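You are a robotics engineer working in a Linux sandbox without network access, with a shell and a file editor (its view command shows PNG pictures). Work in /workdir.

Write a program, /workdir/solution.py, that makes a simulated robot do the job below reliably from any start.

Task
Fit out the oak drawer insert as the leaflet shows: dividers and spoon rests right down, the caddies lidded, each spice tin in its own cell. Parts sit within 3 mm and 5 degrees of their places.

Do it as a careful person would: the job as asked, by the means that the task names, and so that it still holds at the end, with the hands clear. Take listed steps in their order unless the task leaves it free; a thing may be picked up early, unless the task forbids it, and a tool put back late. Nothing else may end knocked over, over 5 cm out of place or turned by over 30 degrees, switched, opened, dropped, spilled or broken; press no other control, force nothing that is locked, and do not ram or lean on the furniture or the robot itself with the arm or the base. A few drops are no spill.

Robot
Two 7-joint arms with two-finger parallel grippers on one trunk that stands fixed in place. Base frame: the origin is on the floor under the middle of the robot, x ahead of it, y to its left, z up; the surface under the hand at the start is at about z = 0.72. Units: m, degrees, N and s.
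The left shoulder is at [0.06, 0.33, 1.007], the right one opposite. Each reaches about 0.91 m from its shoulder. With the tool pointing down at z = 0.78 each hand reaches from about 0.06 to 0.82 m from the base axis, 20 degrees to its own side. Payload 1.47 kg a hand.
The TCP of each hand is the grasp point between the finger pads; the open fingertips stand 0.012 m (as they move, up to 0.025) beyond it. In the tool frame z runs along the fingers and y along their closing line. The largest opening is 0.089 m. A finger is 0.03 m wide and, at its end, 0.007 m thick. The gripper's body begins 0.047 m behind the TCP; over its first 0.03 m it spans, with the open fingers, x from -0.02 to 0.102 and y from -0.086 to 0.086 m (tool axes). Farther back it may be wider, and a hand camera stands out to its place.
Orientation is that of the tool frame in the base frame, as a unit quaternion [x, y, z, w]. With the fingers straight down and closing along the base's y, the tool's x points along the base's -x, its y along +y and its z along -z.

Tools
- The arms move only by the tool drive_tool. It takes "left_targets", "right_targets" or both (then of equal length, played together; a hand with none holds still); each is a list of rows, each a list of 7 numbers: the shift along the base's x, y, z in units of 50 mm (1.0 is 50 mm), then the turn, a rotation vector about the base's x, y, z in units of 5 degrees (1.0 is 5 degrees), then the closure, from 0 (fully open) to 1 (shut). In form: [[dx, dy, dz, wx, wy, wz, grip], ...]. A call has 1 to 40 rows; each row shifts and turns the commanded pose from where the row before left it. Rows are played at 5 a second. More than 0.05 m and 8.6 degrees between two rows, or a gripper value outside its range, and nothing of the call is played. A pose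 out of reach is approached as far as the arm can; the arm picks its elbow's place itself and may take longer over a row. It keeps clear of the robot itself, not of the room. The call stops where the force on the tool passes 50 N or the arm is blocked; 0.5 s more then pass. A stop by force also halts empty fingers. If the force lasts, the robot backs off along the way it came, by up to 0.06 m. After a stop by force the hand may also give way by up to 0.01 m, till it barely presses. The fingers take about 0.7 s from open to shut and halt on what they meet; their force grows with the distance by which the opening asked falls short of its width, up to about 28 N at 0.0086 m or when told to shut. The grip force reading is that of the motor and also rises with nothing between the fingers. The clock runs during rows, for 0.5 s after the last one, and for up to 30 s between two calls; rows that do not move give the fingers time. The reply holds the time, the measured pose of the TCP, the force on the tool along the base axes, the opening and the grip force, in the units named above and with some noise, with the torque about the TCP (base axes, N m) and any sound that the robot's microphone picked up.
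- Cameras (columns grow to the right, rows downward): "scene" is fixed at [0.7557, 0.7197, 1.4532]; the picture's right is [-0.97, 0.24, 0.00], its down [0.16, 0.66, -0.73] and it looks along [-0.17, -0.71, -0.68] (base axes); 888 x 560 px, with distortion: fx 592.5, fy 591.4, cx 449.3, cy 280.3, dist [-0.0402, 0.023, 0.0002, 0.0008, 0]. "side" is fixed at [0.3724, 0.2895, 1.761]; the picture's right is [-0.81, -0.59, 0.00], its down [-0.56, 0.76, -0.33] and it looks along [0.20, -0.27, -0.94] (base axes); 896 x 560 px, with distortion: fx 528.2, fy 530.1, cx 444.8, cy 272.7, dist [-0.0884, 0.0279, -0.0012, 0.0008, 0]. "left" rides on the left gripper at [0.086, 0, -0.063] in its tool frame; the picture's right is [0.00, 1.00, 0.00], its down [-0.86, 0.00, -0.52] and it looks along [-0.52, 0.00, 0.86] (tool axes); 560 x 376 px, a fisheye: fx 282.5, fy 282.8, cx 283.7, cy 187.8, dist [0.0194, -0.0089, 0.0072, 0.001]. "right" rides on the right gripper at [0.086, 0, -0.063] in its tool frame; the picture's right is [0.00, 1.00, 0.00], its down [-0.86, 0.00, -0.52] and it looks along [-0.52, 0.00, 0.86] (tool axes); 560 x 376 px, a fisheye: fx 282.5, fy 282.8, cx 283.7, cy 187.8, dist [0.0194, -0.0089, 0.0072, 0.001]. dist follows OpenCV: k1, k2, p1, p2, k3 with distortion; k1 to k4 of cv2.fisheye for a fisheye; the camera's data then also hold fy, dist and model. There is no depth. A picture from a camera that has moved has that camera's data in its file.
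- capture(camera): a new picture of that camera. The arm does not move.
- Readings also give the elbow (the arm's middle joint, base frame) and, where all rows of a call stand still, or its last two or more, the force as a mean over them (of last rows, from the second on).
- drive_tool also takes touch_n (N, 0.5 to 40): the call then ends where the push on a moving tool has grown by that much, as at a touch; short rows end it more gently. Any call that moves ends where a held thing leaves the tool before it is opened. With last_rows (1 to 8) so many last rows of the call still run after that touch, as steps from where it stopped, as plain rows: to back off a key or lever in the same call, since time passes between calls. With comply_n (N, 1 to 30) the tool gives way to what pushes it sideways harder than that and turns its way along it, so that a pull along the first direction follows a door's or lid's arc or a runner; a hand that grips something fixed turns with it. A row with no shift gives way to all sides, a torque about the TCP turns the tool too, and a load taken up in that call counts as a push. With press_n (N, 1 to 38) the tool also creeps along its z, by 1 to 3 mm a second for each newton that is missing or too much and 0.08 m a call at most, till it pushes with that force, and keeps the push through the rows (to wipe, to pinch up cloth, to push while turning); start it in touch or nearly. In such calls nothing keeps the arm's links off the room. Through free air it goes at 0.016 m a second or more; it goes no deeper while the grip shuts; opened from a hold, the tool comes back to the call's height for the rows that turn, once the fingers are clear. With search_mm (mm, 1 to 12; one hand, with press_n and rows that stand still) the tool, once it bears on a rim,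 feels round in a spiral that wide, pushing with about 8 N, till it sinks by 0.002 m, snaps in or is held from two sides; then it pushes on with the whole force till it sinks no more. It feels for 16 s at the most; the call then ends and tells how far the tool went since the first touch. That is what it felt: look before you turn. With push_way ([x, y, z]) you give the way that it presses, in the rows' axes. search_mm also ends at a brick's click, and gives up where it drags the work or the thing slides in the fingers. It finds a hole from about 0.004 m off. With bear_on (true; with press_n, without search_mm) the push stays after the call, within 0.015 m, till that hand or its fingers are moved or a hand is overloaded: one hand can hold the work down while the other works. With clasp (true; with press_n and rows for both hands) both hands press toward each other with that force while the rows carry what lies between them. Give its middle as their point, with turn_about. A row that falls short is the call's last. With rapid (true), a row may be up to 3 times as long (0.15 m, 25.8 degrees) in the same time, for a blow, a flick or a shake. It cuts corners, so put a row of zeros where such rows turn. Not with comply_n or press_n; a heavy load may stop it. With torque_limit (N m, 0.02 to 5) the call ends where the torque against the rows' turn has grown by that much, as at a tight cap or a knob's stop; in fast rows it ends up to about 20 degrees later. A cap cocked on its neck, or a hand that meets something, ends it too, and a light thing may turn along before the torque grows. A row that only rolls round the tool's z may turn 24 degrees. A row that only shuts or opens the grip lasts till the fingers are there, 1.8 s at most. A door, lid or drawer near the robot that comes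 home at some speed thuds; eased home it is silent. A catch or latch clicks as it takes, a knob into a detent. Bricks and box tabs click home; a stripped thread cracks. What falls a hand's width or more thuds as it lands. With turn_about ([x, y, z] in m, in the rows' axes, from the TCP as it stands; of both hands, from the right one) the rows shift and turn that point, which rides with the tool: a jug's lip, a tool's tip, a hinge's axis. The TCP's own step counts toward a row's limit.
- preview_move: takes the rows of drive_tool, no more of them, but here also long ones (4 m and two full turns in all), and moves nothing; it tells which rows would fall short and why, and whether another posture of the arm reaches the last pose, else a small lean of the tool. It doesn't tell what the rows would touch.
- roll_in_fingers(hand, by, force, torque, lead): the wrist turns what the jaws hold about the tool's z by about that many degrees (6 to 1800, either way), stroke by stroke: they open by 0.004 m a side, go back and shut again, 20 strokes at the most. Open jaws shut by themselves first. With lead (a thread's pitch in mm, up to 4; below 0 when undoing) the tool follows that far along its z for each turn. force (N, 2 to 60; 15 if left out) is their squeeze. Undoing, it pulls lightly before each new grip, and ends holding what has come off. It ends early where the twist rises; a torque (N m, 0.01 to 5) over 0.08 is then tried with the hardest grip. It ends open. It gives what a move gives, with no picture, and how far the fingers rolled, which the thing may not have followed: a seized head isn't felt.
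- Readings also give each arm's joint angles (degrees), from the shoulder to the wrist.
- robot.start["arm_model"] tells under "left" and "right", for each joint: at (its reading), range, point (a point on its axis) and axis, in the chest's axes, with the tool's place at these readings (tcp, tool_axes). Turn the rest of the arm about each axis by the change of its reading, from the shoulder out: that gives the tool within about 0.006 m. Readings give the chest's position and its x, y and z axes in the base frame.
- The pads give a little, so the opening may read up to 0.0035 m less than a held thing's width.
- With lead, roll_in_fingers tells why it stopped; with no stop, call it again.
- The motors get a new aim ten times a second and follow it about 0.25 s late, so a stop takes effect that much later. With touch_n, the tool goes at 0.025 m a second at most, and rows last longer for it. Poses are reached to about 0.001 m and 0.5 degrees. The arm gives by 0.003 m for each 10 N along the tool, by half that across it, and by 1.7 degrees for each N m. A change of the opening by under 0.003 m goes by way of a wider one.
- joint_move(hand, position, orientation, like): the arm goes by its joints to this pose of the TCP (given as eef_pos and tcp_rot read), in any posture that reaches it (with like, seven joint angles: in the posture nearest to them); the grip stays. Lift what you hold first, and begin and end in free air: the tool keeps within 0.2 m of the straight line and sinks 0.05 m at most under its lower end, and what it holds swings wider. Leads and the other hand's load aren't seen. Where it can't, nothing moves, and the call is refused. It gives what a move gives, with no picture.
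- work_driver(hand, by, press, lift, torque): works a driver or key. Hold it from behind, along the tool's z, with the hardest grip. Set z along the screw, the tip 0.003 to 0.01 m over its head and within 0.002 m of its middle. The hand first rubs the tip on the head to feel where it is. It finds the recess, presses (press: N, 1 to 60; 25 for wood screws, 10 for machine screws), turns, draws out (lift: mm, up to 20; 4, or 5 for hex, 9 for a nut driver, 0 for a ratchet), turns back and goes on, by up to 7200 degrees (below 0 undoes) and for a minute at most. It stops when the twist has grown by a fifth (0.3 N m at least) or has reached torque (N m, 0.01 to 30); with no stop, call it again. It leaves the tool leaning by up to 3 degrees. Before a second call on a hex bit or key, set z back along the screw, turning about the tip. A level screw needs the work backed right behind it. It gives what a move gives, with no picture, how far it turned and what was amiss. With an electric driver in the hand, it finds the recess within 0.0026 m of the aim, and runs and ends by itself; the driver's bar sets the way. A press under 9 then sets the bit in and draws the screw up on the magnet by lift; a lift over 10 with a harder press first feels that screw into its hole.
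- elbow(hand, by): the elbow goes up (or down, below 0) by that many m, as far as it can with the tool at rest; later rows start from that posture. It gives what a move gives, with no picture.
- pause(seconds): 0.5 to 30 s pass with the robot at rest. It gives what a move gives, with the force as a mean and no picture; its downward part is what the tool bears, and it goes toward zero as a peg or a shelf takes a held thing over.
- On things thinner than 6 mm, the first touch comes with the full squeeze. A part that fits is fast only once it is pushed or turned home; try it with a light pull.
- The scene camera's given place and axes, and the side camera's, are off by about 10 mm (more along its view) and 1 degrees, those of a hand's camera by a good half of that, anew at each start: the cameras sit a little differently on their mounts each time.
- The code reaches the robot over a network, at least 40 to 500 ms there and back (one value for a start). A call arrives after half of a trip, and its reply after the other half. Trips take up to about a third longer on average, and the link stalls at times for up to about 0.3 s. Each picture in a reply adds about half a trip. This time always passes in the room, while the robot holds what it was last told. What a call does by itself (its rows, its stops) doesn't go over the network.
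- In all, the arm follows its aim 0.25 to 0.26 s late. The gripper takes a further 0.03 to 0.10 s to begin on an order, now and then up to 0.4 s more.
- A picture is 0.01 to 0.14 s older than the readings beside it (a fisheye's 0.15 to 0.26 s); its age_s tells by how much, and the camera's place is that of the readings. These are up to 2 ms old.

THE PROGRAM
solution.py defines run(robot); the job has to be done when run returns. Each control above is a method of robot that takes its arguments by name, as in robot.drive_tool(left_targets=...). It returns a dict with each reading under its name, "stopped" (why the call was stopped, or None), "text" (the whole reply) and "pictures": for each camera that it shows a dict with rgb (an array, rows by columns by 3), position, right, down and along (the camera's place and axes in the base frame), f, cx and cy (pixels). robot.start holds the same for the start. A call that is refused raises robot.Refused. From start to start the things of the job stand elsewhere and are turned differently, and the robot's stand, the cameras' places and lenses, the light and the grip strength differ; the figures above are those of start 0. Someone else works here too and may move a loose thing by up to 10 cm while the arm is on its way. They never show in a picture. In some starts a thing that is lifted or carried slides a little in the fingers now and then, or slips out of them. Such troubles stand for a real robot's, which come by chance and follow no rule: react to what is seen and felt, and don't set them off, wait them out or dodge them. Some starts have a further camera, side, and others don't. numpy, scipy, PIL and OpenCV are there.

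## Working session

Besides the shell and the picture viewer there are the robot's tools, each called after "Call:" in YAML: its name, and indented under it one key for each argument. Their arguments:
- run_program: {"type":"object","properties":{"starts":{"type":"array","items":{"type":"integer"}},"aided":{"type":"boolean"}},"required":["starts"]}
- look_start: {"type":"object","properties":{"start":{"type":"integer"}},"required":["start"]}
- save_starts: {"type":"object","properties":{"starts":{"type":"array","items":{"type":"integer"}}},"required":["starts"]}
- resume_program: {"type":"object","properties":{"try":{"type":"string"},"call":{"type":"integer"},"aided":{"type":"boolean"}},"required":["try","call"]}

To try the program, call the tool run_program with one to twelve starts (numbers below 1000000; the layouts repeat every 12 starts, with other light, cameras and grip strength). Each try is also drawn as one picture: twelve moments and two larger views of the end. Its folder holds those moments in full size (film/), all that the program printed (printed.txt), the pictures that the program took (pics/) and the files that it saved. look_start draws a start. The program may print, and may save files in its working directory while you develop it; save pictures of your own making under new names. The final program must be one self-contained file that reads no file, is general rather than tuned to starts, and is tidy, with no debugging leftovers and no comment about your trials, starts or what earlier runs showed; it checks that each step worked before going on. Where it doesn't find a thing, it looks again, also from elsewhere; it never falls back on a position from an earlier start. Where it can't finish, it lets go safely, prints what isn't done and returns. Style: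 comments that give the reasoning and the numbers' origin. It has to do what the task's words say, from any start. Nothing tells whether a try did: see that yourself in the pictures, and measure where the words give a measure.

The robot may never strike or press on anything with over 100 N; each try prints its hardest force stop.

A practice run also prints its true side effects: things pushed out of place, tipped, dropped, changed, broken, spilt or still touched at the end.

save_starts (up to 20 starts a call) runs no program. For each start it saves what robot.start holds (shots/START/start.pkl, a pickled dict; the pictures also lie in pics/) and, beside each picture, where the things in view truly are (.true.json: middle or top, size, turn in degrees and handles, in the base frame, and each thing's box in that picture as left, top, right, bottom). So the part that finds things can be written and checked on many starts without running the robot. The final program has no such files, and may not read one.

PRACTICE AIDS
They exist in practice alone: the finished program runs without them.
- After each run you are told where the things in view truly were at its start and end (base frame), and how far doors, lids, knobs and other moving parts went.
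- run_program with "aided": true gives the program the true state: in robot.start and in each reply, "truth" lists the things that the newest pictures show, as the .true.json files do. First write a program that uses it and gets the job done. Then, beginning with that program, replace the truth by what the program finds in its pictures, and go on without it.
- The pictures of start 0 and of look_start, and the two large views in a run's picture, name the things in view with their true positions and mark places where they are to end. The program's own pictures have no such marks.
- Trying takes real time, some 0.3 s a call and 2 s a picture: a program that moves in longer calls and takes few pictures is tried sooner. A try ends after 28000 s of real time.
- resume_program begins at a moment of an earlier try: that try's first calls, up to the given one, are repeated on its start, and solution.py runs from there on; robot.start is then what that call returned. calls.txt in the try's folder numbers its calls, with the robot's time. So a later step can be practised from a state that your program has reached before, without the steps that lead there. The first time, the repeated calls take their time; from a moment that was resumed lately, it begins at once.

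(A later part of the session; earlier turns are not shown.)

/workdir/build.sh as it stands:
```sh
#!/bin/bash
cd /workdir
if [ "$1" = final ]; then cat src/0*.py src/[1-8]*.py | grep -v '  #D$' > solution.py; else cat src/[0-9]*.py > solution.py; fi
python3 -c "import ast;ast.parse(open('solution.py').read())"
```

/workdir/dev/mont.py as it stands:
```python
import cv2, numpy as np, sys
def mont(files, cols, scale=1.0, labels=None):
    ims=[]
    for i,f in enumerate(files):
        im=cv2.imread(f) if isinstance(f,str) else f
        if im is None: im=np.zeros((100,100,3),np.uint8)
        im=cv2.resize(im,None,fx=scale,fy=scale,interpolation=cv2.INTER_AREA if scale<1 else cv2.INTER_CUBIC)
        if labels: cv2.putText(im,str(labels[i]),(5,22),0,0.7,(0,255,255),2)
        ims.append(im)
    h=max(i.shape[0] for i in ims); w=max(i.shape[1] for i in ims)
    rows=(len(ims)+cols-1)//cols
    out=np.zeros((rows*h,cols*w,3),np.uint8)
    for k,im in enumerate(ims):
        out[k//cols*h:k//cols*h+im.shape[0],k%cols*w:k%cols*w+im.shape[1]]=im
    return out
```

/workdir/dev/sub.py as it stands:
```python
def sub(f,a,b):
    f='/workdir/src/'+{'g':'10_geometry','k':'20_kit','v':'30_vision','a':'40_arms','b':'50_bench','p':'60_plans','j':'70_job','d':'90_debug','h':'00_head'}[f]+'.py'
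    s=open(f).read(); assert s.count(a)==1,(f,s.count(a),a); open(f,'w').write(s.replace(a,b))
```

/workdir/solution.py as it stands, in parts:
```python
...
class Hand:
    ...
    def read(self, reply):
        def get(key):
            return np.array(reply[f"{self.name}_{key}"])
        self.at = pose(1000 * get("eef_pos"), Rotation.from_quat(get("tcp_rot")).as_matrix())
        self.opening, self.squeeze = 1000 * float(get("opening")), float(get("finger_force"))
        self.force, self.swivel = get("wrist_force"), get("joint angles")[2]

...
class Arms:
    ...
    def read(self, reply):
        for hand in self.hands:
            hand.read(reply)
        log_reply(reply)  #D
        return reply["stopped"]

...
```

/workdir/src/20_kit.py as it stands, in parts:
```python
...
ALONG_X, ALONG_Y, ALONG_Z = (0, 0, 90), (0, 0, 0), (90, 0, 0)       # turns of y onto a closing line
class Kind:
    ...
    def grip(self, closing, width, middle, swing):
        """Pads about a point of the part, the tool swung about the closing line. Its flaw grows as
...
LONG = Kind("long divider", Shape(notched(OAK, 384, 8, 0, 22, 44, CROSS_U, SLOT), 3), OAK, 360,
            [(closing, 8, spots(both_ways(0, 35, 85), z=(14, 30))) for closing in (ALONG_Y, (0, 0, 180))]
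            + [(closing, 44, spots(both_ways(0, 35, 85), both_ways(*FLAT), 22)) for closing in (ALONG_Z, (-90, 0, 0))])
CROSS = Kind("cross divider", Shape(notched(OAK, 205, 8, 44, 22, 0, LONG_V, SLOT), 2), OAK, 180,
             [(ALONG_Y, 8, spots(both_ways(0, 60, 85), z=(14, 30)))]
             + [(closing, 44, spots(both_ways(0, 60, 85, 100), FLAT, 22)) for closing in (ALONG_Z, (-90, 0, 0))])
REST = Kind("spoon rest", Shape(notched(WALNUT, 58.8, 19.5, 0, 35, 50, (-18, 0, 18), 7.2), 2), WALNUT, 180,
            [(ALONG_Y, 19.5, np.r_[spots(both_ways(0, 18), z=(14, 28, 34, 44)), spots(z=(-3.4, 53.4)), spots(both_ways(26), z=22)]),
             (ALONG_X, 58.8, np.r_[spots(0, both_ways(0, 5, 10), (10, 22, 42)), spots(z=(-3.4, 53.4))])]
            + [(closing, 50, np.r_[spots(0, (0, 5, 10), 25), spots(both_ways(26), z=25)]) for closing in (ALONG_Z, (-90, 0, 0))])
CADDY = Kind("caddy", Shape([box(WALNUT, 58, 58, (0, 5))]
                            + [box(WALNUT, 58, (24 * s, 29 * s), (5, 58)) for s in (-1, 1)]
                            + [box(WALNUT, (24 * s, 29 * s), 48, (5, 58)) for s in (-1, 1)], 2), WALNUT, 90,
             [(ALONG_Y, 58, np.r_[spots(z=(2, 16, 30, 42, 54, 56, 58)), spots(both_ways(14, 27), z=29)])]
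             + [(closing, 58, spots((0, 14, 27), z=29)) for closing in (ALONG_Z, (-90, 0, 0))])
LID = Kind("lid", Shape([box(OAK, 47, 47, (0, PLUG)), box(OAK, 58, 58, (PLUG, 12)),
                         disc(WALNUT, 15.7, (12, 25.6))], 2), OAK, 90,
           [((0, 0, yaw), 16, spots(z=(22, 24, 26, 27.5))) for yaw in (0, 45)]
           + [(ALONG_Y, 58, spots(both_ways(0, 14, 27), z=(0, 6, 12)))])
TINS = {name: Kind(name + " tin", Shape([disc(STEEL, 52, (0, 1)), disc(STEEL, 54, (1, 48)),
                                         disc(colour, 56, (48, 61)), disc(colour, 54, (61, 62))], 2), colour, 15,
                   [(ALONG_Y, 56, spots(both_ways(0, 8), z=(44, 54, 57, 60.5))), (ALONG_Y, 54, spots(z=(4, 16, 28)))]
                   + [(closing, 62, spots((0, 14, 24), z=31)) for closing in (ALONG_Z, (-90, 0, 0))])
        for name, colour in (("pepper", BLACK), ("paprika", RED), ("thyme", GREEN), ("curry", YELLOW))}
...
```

```bash
cd /workdir; sed -n 291,560p src/70_job.py
```

```text
    def clasp(self, part):
        """Lift a long divider that no grip suits by its ends, between both hands, and lay it down
        in the open; returns False if that can't be done."""
        arms, plan = self.arms, self.planner.clasp(part)
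        if plan is None:
            return False
        tools, shift = plan
        log("clasp", part.name, [(h.angles(t).round(), t[:3, 3].round()) for h, t in tools.items()], shift.round())  #D
        self.come_beside(part, tools)
        inward = {hand: unit((part.middle - tool[:3, 3]) * (1, 1, 0)) for hand, tool in tools.items()}
        if not arms.move({hand: pose((RUN_UP + 6) * inward[hand]) @ tool for hand, tool in tools.items()}, 1.5, touch_n=4):
            raise Mishap(f"the fingers didn't get the {part.name}")
        # The hands press within one call, so its 40 rows do it all: press, up, across, and down to 3 mm over the table.
        swept = np.vstack(np.linspace(part.corners, part.corners + shift, 30))
        up = (self.bench.top_under(swept, 30, part) + 25 - part.corners[:, 2].min()) * UP
        legs = ((3, 0 * UP), (8, up), (20, shift * (1, 1, 0)), (9, (shift[2] + 3) * UP - up))
        rows = [np.r_[leg / count, 0, 0, 0] for count, leg in legs for _ in range(count)]
        arms.play({hand: rows for hand in tools}, press_n=10, clasp=True)
        self.bench.lose(part, pose(np.mean([hand.at - tool for hand, tool in tools.items()], 0)[:3, 3]) @ part.at)
        arms.move({hand: pose(-12 * inward[hand]) @ hand.at for hand in tools}, 3)
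        return True

    def take_over(self, part, plan):
        """Pass the load to the other hand."""
        arms, (giver,), ((taker, hold),) = self.arms, self.load.holds, plan.holds.items()
        tool, width = part.at @ hold, self.load.width
        log("take over", taker.name, taker.angles(tool).round(), plan.width, hold[:3, 3].round())  #D
        arms.open_to([taker], plan.width + 2 * GAP)
        try:
            arms.go({taker: tool @ pose(-130 * UP)})
            arms.go({taker: tool @ pose(-60 * UP)}, 20)
            arms.settle({taker: tool @ pose(-60 * UP)}, (1, 1, 1, 1, 1, 1))
            if arms.move({taker: tool}, 4, touch_n=4):
                raise Mishap(f"the fingers met something by the {part.name}")
            arms.settle({taker: tool}, (0.8, 0.8, 0.8, 1, 1, 1))
            self.load = self.close_on(part, plan, {taker: tool})
            self.load.taken_from = plan.place
            arms.open_to([giver], width + 2 * GAP)
        finally:
            spare = arms.other(*self.load.holds)
            arms.move({spare: spare.at @ pose(-110 * UP)}, 10)
            self.park(spare)

    # ------------------------------------------------------------ fitting a part

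    def filler(self, number):
        return next((part for part in self.bench.parts if part.place == number), None)

    def target(self, number):
        """Where a place of the leaflet is now. A lid's is on its caddy, which has 1.5 mm of play."""
        seat = LEAFLET[number].seat
        if LEAFLET[number].kind is LID:
            caddy = min((p.seat for p in self.bench.parts if p.kind is CADDY), key=lambda s: np.linalg.norm((s - seat)[:2, 3]))
            seat = pose((*caddy[:2, 3], seat[2, 3]), turn(0, 0, bearing(caddy[:3, 0])))
        return self.bench.insert.at @ seat

    def accept(self, part, number):
        """Count a part as fitted if it is in that place."""
        mismatch = part.kind.mismatch(part.at, self.target(number))
        log("accept", part.name, np.round(mismatch, 2), (inverse(self.target(number)) @ part.at)[:3, 3].round(1))  #D
        if np.less(mismatch, IN_PLACE).all():
            part.place, part.seat = number, inverse(self.bench.insert.at) @ part.at
        return part.place == number

    def witness(self, part, holder):
        """A view of a held board's face, which its own hand's camera sees only edge on."""
        hand = self.arms.other(holder)
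        out = unit(part.at[:3, 1] * [1, 1, 0] * np.sign(part.at[1, 1]) * hand.side)
        tool = pose(part.middle + 130 * out + 160 * UP, attitude(bearing(out), *20 * np.cross(UP, out)[:2]))
        self.arms.go({hand: tool})
        view = self.arms.look(hand)
        self.arms.go({hand: pose(80 * out) @ tool})
        # The two cameras differ by up to 1 mm: move this view so that it agrees on the insert.
        seen = Thing(INSERT.shape, self.bench.insert.at)
        if fit(seen, [view], self.bench.scene(self.bench.insert), (1, 1, 0.5, 0.01, 0.01, 0.2)) > SEEN:
            view.given = self.bench.insert.at @ inverse(seen.at) @ view.given
        return view

    def look_in_hand(self, doubtful):
        """See where the insert is, and whether the part has slid in the fingers. The pick is more exact
        than this picture, so a slide within its error is believed only when there is doubt."""
        load, part, bench = self.load, self.load.part, self.bench
        views = [self.arms.look(hand) for hand in load.holds]
        load.follow()
        self.confirm(bench.insert, views)
        if part.kind is LONG:
            return
        (hand,), fits = load.holds, []
        view, error = (self.witness(part, hand), 1.8) if part.kind in (CROSS, REST) else (views[0], 2.8)
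        scene = bench.scene(part) + [Thing(hand_shape(load.width), hand.at)] * (view.hand is not hand)
        # It may have sunk by nearly as much as the fingers reached down over it.
        for sink in np.arange(0, max(1, part.corners[:, 2].max() - hand.at[2, 3] + fingertip(load.width) - 4), 9):
            seen = Thing(part.shape, raised(part.at, -sink), held=True)
            fits.append((fit(seen, [view], scene, (3, 1, 3, 0.1, 3, 3 if part.kind is LID else 0.1),
                             (6, 0, 6, 0, 7, 0), hand.at[:3, :3]) - 0.04 * (sink > 0), seen))
        score, seen = max(fits, key=lambda found: found[0])
        closing = hand.at[:3, 1]        # along this line the pads say more than the picture
        seen.at = pose(closing * (closing @ (part.middle - seen.middle))) @ seen.at
        slide = np.linalg.norm(seen.corners - part.corners, axis=1).max()
        log("hand fit", round(score, 2), round(slide, 1), (np.reshape(delta(seen.at, part.at), (2, 3)) @ hand.at[:3, :3]).round(1).ravel())  #D
        if score > 0.7 * SEEN and (slide > error or doubtful):
            load.holds[hand] = inverse(seen.at) @ hand.at
            load.follow()

    def lower(self, place, depth):
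        """Put the load down into a place that is depth deep; returns whether it is well in.
        A push of 5 N is felt for sure, and doesn't yet turn a part in a shallow grip."""
        load, part = self.load, self.load.part
        if load.move(raised(place, depth + 3), 3, touch_n=5):
            return False
        # The tightest places leave 0.5 mm a side and 1.5 mm of chamfer; 0.25 degrees is 0.45 mm at a cross divider's end.
        load.settle(raised(place, depth + 3), (0.5, 0.5, 1.5, 0.6, 0.6, 0.25 if part.kind in (LONG, CROSS) else 0.6))
        # Little guides a tin or a caddy (3.5 and 1.5 mm of play): it is centred once more just over the floor.
        if part.kind in (CADDY, *TINS.values()) and not load.move(raised(place, 4), 1.5, touch_n=5):
            load.settle(raised(place, 3), (0.5, 0.5, 1.5, 0.8, 0.8, 5))
        short = depth
        for force in (5, 7, 10, 10):
            before = short
            stopped = load.move(raised(place, -4), 1.5, touch_n=force)
            short = (part.corners - apply(place, part.shape.corners))[:, 2].max()
            log("lowered", bool(stopped), round(short, 2), delta(part.at, place), [h.force for h in load.holds])  #D
            if short < 1.5 or (force > 5 and before - short < 1):
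                break
        return short < max(2.5, 0.25 * depth)

    def fit_part(self, part, number):
        """Take a part to a place; returns False if no grip suits both ends."""
        bench, arms = self.bench, self.arms
        plan = self.pick(part, lambda: self.planner.into(part, self.target(number)))
        if plan is None:
            return False
        turned = inverse(self.target(number)) @ plan.place          # by one of its symmetries
        depth = PLUG if part.kind is LID else RIM - LEAFLET[number].seat[2, 3]
        self.transport(raised(plan.place, depth + 15))
        # A divider has under 2 mm of play along its length: if it catches, it is tried farther along.
        for attempt, along in enumerate((0, 0, -1.2, 1.2, -2.4, 2.4, -3.6, 3.6) if part.kind in (LONG, CROSS) else (0, 0, 0, 0)):
            self.look_in_hand(attempt > 0)
            place = self.target(number) @ turned
            if self.lower(place @ pose((along, 0, 0)), depth):
                break
            self.load.carry(raised(place, depth + 18), 8)
        else:
            self.doubted.append(bench.insert)
            raise Mishap(f"the {part.name} doesn't go down")
        hands = list(self.load.holds)
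        self.let_go()
        bench.put(part, place)
        views = [arms.look(hand) for hand in hands]
        if not (self.measure(part, views) and self.accept(part, number)):
            raise Mishap(f"the {part.name} isn't seen in its place")
        return True

    def measure(self, part, views):
        """Fit a part that should be in the insert; returns whether it shows. One view can't tell
        height and lean from place, so those are left free only where there are views all round."""
        seen, swing = Thing(part.shape, part.at), 80 / part.shape.size.max()
        doubt = (1.5, 1.5, 1.5, 1, swing, swing) if len(views) > 2 else (1.5, 1.5, 0.01, 0.01, 0.01, swing)
        score = fit(seen, views, self.bench.scene(part), doubt, axes=part.at[:3, :3])
        log("measure", part.name, round(score, 2), delta(seen.at, part.at))  #D
        self.bench.put(part, seen.at if score > 0.7 * SEEN else None)
        return part.at is not None

    def fill(self, number):
        """Get one place filled, or one step nearer to that."""
        bench = self.bench
        loose = [p for p in bench.parts if p.kind is LEAFLET[number].kind and p.place is None and p.at is not None]
        if bench.insert.at is None or not loose:
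            raise Mishap(f"the {LEAFLET[number].kind.name if bench.insert.at is not None else 'insert'} isn't to be found")
        # One that has fallen may lie in the way of the others.
        part = min(loose, key=lambda p: (p.last is None, np.linalg.norm(p.middle[:2] - (300, 0))))
        log("==== step", number, part.name)  #D
        if self.accept(part, number):
            return
        # Where neither a grip nor a push will do, a loose part next to it is taken out of the way.
        distances = {p: part.beside(apply(p.at, p.shape.points)).min() for p in bench.parts
                     if p is not part and p.place is None and p.at is not None}
        for chosen in [part] + sorted((p for p in distances if distances[p] < 45), key=distances.get):
            try:
                if chosen.kind is part.kind:
                    moved = self.fit_part(chosen, number) or self.stand_up(chosen, self.target(number)[:3, :3])
                else:
                    moved = self.stand_up(chosen, turn(0, 0, bearing(chosen.at[:3, 0])))
                if moved or chosen is part and (self.clasp(part) or self.shove(part) or self.drag(part)):
                    return
            except (Mishap, self.arms.robot.Refused):
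                self.doubted.append(chosen)
                raise
        self.doubted.append(part)       # it may lie otherwise than was thought
        raise Mishap(f"no grip suits the {part.name}")

    def inspect(self, step):
        """Look at a finished step from all round, and again at the lids and tins next to it,
        which the fingers may have shifted."""
        bench = self.bench
        middle = np.mean([self.target(n)[:3, 3] for n, place in enumerate(LEAFLET) if place.step == step], 0)
        log("==== inspect", step)  #D
        views = self.views_about(middle)
        self.confirm(bench.insert, views)
        for part in bench.parts:
            number = part.place
            if number is not None and (LEAFLET[number].step == step or step >= 7 and LEAFLET[number].step >= 6):
                part.checked = self.measure(part, views) and self.accept(part, number)

    def undone(self):
        return [n for n in range(len(LEAFLET)) if not (self.filler(n) and self.filler(n).checked)]

    def advance(self):
        """Work on the earliest step that isn't done; returns False when there is nothing more to try."""
        undone = self.undone()
        due = [n for n in undone if LEAFLET[n].step == LEAFLET[undone[0]].step]
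        empty = [n for n in due if not self.filler(n)]
        # After three tries at one place the step's others come first, which may clear the way.
        number = min(empty or due, key=lambda n: self.tries[n] // 3, default=None)
        if number is None or self.tries[number] >= TRIES:
            return False
        self.tries[number] += 1
        self.free_hands()
        while self.doubted:
            self.bench.lose(self.doubted.pop())
        self.search()
        if empty:
            self.fill(number)
        else:
            self.inspect(LEAFLET[number].step)
        return True

    def attempt(self, action):
        """Do something that may go wrong; returns its result, or True after a mishap."""
        try:
            return action()
        except (Mishap, self.arms.robot.Refused) as mishap:
            print("Mishap:", mishap)
            log("MISHAP", mishap)  #D
            return True

    def run(self):
        for _ in range(3):
            if self.bench.insert.at is None or not self.bench.spots:
                self.attempt(self.take_stock)
        while self.bench.spots and self.attempt(self.advance):
            pass
        self.attempt(self.free_hands)
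        for hand in self.arms.hands:
            self.attempt(functools.partial(self.park, hand))
        left = [LEAFLET[n].kind.name for n in self.undone()]
        print("Not done: " + ", ".join(left) if left else "All parts are in their places.")


def run(robot):
    Job(robot).run()
```

```bash
cd /workdir/dev; cat lib.py | head -80; cat sub.py; cat t6.py | head -40; ls
```

```text
import sys,glob,pickle,json,time,os
sys.path.insert(0,'/workdir/dev')
from mont import mont
for _f in sorted(glob.glob('/workdir/src/[1-8]*.py')): exec(compile(open(_f).read(),_f,'exec'))
def loadpic(f):
    p=json.load(open(f[:-4]+'.json')); p['rgb']=cv2.imread(f)[:,:,::-1].copy(); return p
KD={'oak drawer insert':INSERT,'long divider':LONG,'cross divider':CROSS,'spoon rest':REST,'walnut caddy':CADDY,'caddy lid':LID,**{k+' tin':v for k,v in TINS.items()}}
SH={k:v.shape for k,v in KD.items()}; KN={v.name:v for v in KD.values()}
VERB=[0]
def log(*a):
    if VERB[0]: print(*a)
def log_reply(r): pass
def delta(A, B): return np.r_[A[:3, 3] - B[:3, 3], turn_vector(A[:3, :3] @ B[:3, :3].T)].round(2).tolist()
def truth(n):
    T={}
    for f in glob.glob(f'/workdir/shots/{n%12}/pics/*.true.json'):
        for t in json.load(open(f))['things']: T[(t['name'],tuple(t['centre']))]=t
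    return [Thing(SH[t['name']],pose([t['centre'][0]*1e3,t['centre'][1]*1e3,t['foot_top_z'][0]*1e3],turn(0,0,t['yaw'])),t['name']) for t in T.values()]
def survey_files(n): return [x for x in sorted(glob.glob(f'/workdir/runs/007_start{n}/pics/*.png')) if '000_' not in x]
MOUNT=pose([86.4,0,-63.6],Rotation.from_matrix(np.array([[0,1,0],[-.8563,0,-.5165],[-.5165,0,.8563]]).T).as_matrix())
class FakeHand:
    def __init__(s,n): s.name=n; s.opening=88.9; s.mount_error=np.eye(4); s.white=np.ones(3)
def mkview(f,h,opening=88.9):
    p=loadpic(f); h.opening=opening
    h.at=pose(np.array(p['position'])*1e3,Rotation.from_matrix(np.array([p['right'],p['down'],p['along']]).T).as_matrix())@inverse(MOUNT)
    return View(p,h)
def survey(n):
    H={k:FakeHand(k) for k in ('left','right')}
    return H,[mkview(f,H['right' if 'right' in f else 'left']) for f in survey_files(n)]
def yaw(T): return np.degrees(np.arctan2(T[1,0],T[0,0]))
def show(T): return f"{T[0,3]:.2f} {T[1,3]:.2f} {T[2,3]:.2f} yaw {yaw(T):.2f} tilt {angle(T[:3,2],UP):.1f}"
def overlay(v,things,scene,k=2,gamma=0.7,crop=None):
    im=cv2.resize((np.clip(v.rgb/255,0,1)**gamma*255).astype(np.uint8)[:,:,::-1],None,fx=k,fy=k,interpolation=cv2.INTER_CUBIC); pts=[]
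    for t in things:
        for e in edges_of(t,[v],scene,0):
            o,m=e.match(np.zeros(len(e.points)),1.3); pts.append(e.pixels)
            for p,mm in zip(e.pixels,m):
                cv2.circle(im,tuple(np.rint(((p+0.5)*k-0.5)*16).astype(int)),14,(0,255,0) if mm>0.5 else (0,255,255) if mm>0.2 else (255,0,255),-1,cv2.LINE_AA,4)
    if crop and pts:
        c=(np.concatenate(pts).min(0)+np.concatenate(pts).max(0))/2*k
        im=cv2.getRectSubPix(im,(crop,crop),(float(int(c[0])),float(int(c[1]))))
    return im
def calibrated(n):
    H,V=survey(n); T,M=pickle.load(open(f'/workdir/dev/cal{n}.pkl','rb'))
    for h,m in zip(H.values(),M): h.mount_error=m
    return H,V,Thing(INSERT.shape,T,'insert')
np.set_printoptions(suppress=True,linewidth=200,legacy='1.25')
from collections import defaultdict
def edge_stats(acc,thing,views,scene,fold=(1,1,0),blur=2.0):
    """pool residuals by model edge"""
    sh=thing.shape
    for e in edges_of(thing,views,scene,2):
        o,m=e.match(np.zeros(len(e.points)),blur); loc=apply(inverse(thing.at),e.points); g=e.gain@thing.at[:3,:3]
        from scipy.spatial import cKDTree
        idx=cKDTree(sh.points).query(loc)[1]
        for i,oo,mm,gg in zip(idx,o,m,g):
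            if mm<0.3: continue
            p=sh.points[i]; t=sh.tangents[i]; n=sh.normals[i]
            if sh.smooth[i]: key=('sil',round(np.hypot(*p[:2]),1)); row=[gg@unit(n.sum(0)),0]
            elif abs(np.abs(t).max()-1)>1e-9: key=('rim',round(np.hypot(*p[:2]),1),round(p[2],1)); row=[gg@n[0],gg@n[1]]
            else:
                ax=np.abs(t).argmax(); oth=[k for k in range(3) if k!=ax]; sg=np.where(np.array(fold)*(p<0),-1,1)
                key=('xyz'[ax],)+tuple(round(p[k]*sg[k],1) for k in oth); row=[gg[k]*sg[k] for k in oth]
            acc[key].append((*row,oo))
def edge_report(acc,minn=60):
    for key in sorted(acc,key=str):
        a=np.array(acc[key])
        if len(a)<minn: continue
        w=np.ones(len(a))
        for _ in range(5):
            A=a[:,:2]*w[:,None]; x=np.linalg.solve(A.T@a[:,:2]+np.eye(2)*5,A.T@a[:,2]); r=a[:,2]-a[:,:2]@x; w=1/(1+(r/0.5)**2)
        print(key,len(a),'shift',x.round(2),'mad %.2f'%np.median(np.abs(r)))

class FakeRobot:
    class Refused(Exception): pass
    def __init__(s,n=0): s.start=pickle.load(open(f'/workdir/shots/{n}/start.pkl','rb'))
def truejob(n):
    j=Job(FakeRobot(n)); b=j.bench
    for t in truth(n):
        p=[p for p in [b.insert]+b.parts if p.at is None and p.shape is t.shape][0]; p.at=t.at
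def sub(f,a,b):
    f='/workdir/src/'+{'g':'10_geometry','k':'20_kit','v':'30_vision','a':'40_arms','b':'50_bench','p':'60_plans','j':'70_job','d':'90_debug','h':'00_head'}[f]+'.py'
    s=open(f).read(); assert s.count(a)==1,(f,s.count(a),a); open(f,'w').write(s.replace(a,b))
from lib import *
for n in map(int,sys.argv[1:]):
    j=truejob(n); b=j.bench; out=[]
    for i,(step,kind,seat) in enumerate(LEAFLET):
        part=min([p for p in b.parts if p.kind is kind and p.place is None],key=lambda p: np.linalg.norm(p.middle[:2] - (300, 0)))
        t0=time.time(); pl=j.planner.into(part,j.target(i)); dt=time.time()-t0
        if pl is None: out.append(kind.name[:4]+' NONE'); part.at=j.target(i)
        else:
            h=list(pl.holds)[-1]; t=part.at@pl.holds[h]
            out.append('%s %s%.0f w%.0f t%.0f z%.0f%s %.0fs'%(kind.name[:2],h.name[0],pl.cost,pl.width,angle(t[:3,2],-UP),kind.shape.high[2]-apply(pl.holds[h],[0,0,fingertip(pl.width)])[2],' x%.0f'%np.hypot(*apply(pl.holds[h],[0,0,fingertip(pl.width)-8])[:2]) if kind is not LONG and np.hypot(*apply(pl.holds[h],[0,0,fingertip(pl.width)-8])[:2])>1 else '',dt)); part.at=pl.place
        j.accept(part,i)
    print(n,'|'.join(out).replace(' 0s',''),flush=True)
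base.py
c1.py
c2.py
c3.py
c4.py
cal0.pkl
cal1.pkl
cal10.pkl
cal11.pkl
cal2.pkl
cal3.pkl
cal4.pkl
cal5.pkl
cal6.pkl
cal7.pkl
cal8.pkl
cal9.pkl
cam.py
colours.py
colours2.py
drop.py
drops0.pkl
drops180.pkl
e1.py
e2.py
e3.py
el.py
el2.py
ex1.py
ex2.py
ex3.py
ex4.py
ex5.py
f1.py
f2.py
f3.py
f4.py
f5.py
f6.py
f7.py
f8.py
fit0.py
g1.py
g2.py
keep
lf.py
lib.py
m1.py
m2.py
m3.py
m4.py
m5.py
m6.py
m7.py
mc.py
mont.py
o1.txt
o2.txt
parts0.pkl
parts1.pkl
parts10.pkl
parts11.pkl
parts2.pkl
parts3.pkl
parts4.pkl
parts5.pkl
parts6.pkl
parts7.pkl
parts8.pkl
parts9.pkl
rect.py
s1.py
score.py
st.py
sub.py
t1.py
t10.py
t11.py
t12.py
t13.py
t2.py
t3.py
t4.py
t5.py
t6.py
t7.py
t8.py
t9.py
te.py
w1.py
w2.py
w3.py
x0.pkl
```

```bash
cd /workdir/dev; cat > q1.py <<'E'
from lib import *
for k in (LONG,CROSS,REST,CADDY,LID,TINS['pepper']): print(k.name,len(k.grips), sum(g.flaw>13 for g in k.grips))
for z in (53.4,-3.4):
    print([round(REST.grip(ALONG_Y,19.5,np.array([0,0,z]),s).flaw,1) for s in (0,8,180)])
E
python3 q1.py; python3 - <<'E'
import sys; sys.path.insert(0,'/workdir/dev')
from sub import sub
sub('k','if contact < 4.4 or','if contact < 4.3 or')
E
python3 q1.py; time python3 t6.py 0 1
```

```text
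long divider 1684 596
cross divider 1616 870
spoon rest 1074 2
caddy 363 6
lid 421 35
pepper tin 474 0
[inf, 8.5, inf]
[inf, inf, inf]
long divider 1704 616
cross divider 1630 884
spoon rest 1076 4
caddy 365 8
lid 421 35
pepper tin 474 0
[13.7, 8.5, inf]
[inf, inf, 13.7]
0 lo r18 w8 t15 z19|lo r31 w8 t20 z19|cr l6 w8 t0 z22 4s|cr l6 w8 t0 z22 1s|sp l7 w20 t0 z30 4s|sp l6 w20 t0 z30 2s|sp l8 w20 t22 z13 1s|ca r11 w58 t0 z10 2s|ca r11 w58 t0 z10 1s|li r11 w16 t15 z7 1s|li r11 w16 t8 z10 1s|pe r9 w56 t0 z13 5s|pa r10 w56 t0 z13 x8 6s|th r9 w56 t0 z13 5s|cu r9 w56 t0 z13 6s
1 lo r15 w8 t15 z19|lo r31 w8 t20 z19|cr l6 w8 t0 z22 1s|cr l6 w8 t0 z22 1s|sp l6 w20 t0 z30 1s|sp l7 w20 t0 z30 2s|sp l7 w20 t0 z30 1s|ca r10 w58 t0 z10 1s|ca r11 w58 t0 z10 1s|li r11 w16 t15 z7|li r11 w16 t8 z10|pe r9 w56 t0 z13 4s|pa r10 w56 t0 z13 x8 6s|th r9 w56 t0 z13 3s|cu r9 w56 t0 z13 4s
real	1m5.033s
user	1m3.435s
sys	0m0.892s
```

```bash
cd /workdir/dev; cat lf.py; ls ../view | head -30; cd ..; awk '{ if (length($0) > 120) n++ } END { print n }' src/[0-8]*.py; awk '{ if (length($0) > 130) n++ } END { print n }' src/[0-8]*.py; ./build.sh final; wc solution.py; which pyflakes flake8 pycodestyle; python3 -c "import pyflakes" 
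```

```text
from lib import *
ims=[]
for s in range(43,55):
    R=Run(f'017_start{s}'); best=None
    # the leaflet's face, rectified from the survey view that faces it best
    v=R.view(R.ns[4]); yy,zz=np.meshgrid(np.linspace(230,-250,640),np.linspace(1,0,230))
    P=np.dstack([840+75*zz,yy,720+190*zz]); v=max((R.view(n) for n in R.ns[16:26]),key=lambda v:v.covers(v.project(P[::10,::10])).mean())
    ims.append(np.uint8(np.clip(v.colours(v.project(P))[:,:,::-1]*1.1,0,255)))
cv2.imwrite('/workdir/view/a.png',np.vstack([np.hstack(ims[i:i+3]) for i in range(0,12,3)]))
a.png
b.png
leaf_005_right.png
leaf_009_right.png
leaf_016_left.png
49
16
  1929  13869 108168 solution.pywhich: no pyflakes in (/usr/local/sbin:/usr/local/bin:/usr/sbin:/usr/bin:/sbin:/bin)
which: no flake8 in (/usr/local/sbin:/usr/local/bin:/usr/sbin:/usr/bin:/sbin:/bin)
which: no pycodestyle in (/usr/local/sbin:/usr/local/bin:/usr/sbin:/usr/bin:/sbin:/bin)
Traceback (most recent call last):
  File "<string>", line 1, in <module>
    import pyflakes
ModuleNotFoundError: No module named 'pyflakes'
```

```bash
cd /workdir/dev; ls ../runs | tail -30 | tr '\n' ' '; timeout 300 python3 lf.py; ls -la ../view/a.png; df -h /workdir | tail -1
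```

```text
017_start49 017_start50 017_start51 017_start52 017_start53 017_start54 018_start55 018_start56 018_start57 018_start58 018_start59 018_start60 018_start61 018_start62 018_start63 018_start64 018_start65 018_start66 019_start67 019_start68 019_start69 019_start70 019_start71 019_start72 019_start73 019_start74 019_start75 019_start76 019_start77 019_start78 -rw-r--r-- 1 agent agent 2179094 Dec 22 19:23 ../view/a.png
/dev/vda        252G  6.2G   76G   8% /
```

View /workdir/view/a.png

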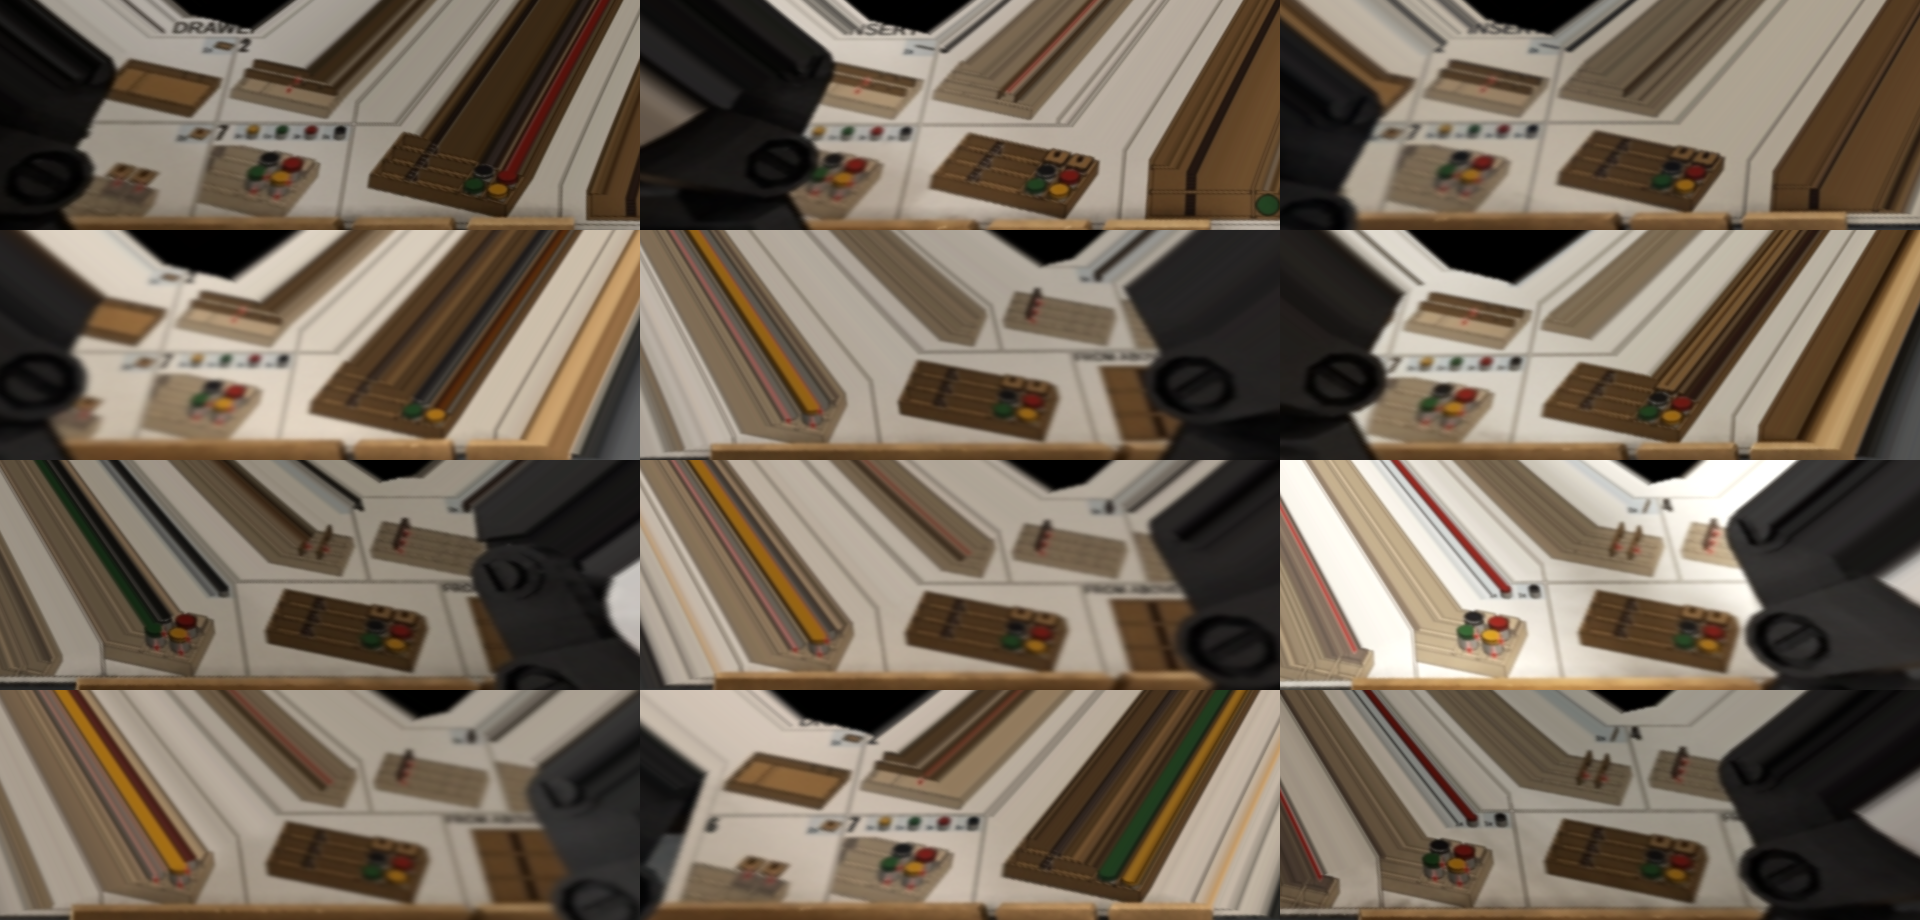

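```bash
cd /workdir; cp -r src src_019b; grep -nE '.{121,}' src/[0-8]*.py | grep -v '#D$' | sed 's/src\///' | cut -c1-12 | tr '\n' ' '; python3 - <<'E'
import ast
t=ast.parse(open('/workdir/solution.py').read())
def walk(n,pre=''):
    for c in n.body:
        if isinstance(c,(ast.FunctionDef,ast.ClassDef)):
            if not ast.get_docstring(c): print(pre+c.name, c.end_lineno-c.lineno, end='; ')
            if isinstance(c,ast.ClassDef): walk(c,c.name+'.')
walk(t)
# unused names
import re,collections
s=open('/workdir/solution.py').read()
names=collections.Counter(n.id for n in ast.walk(t) if isinstance(n,ast.Name))+collections.Counter(n.attr for n in ast.walk(t) if isinstance(n,ast.Attribute))
print()
print([n.name for n in ast.walk(t) if isinstance(n,(ast.FunctionDef,ast.ClassDef)) and names[n.name]==0])
print([k for k,v in names.items() if v==1 and k.isupper()])
for f in ast.walk(t):
    if isinstance(f,ast.FunctionDef):
        st={n.id for n in ast.walk(f) if isinstance(n,ast.Name) and isinstance(n.ctx,ast.Store)}|{a.arg for a in f.args.args}
        ld={n.id for n in ast.walk(f) if isinstance(n,ast.Name) and isinstance(n.ctx,ast.Load)}
        if st-ld-{'_','self'}: print(f.name, st-ld-{'_','self'})
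E
```

```text
20_kit.py:15 20_kit.py:16 20_kit.py:16 30_vision.py 30_vision.py 30_vision.py 30_vision.py 30_vision.py 30_vision.py 40_arms.py:1 40_arms.py:1 40_arms.py:1 50_bench.py: 60_plans.py: 60_plans.py: 60_plans.py: 60_plans.py: 60_plans.py: 60_plans.py: 60_plans.py: 60_plans.py: 60_plans.py: 60_plans.py: 60_plans.py: 60_plans.py: 60_plans.py: 60_plans.py: 60_plans.py: 60_plans.py: 60_plans.py: 60_plans.py: 60_plans.py: 60_plans.py: 60_plans.py: 70_job.py:80 70_job.py:10 70_job.py:12 70_job.py:15 70_job.py:16 70_job.py:16 70_job.py:21 70_job.py:24 70_job.py:30 70_job.py:34 70_job.py:40 70_job.py:42 70_job.py:45 turn_vector 1; pose 3; inverse 1; apply 1; raised 1; unit 1; angle 1; bearing 1; wrapped 1; disc 1; Shape.__init__ 7; Shape.sample_edges 24; Thing.__init__ 1; Thing.middle 1; Thing.corners 1; spots 1; both_ways 1; Kind.__init__ 2; Kind.grips 4; ramp 1; camera_pose 2; View.__init__ 13; View.frame 1; View.project 5; View.rays 5; View.colours 1; Edges.__init__ 5; Edges.predict 29; Edges.measure 14; edges_of 1; Hand 46; Hand.__init__ 4; Hand.read 5; Hand.holds 2; Arms.__init__ 3; Arms.other 1; Arms.read 3; Arms.open_to 4; Arms.look 4; Load.__init__ 3; Load.secure 1; Load.move 6; Part 11; Part.__init__ 6; Bench.__init__ 4; Bench.scene 1; Bench.missing 1; cheapest 1; Planner 222; Planner.__init__ 1; Planner.pick_cost 4; Job 511; Job.__init__ 6; Job.rise 4; Job.home 1; Job.park 6; Job.view_from 3; Job.confirm 3; Job.let_go 4; Job.filler 1; Job.undone 1; Job.run 10; run 1; 
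[]
['CV_32F', 'DIST_L2', 'COLOR_RGB2HSV', 'INTER_NEAREST', 'BORDER_REPLICATE']
lower {'stopped'}
```

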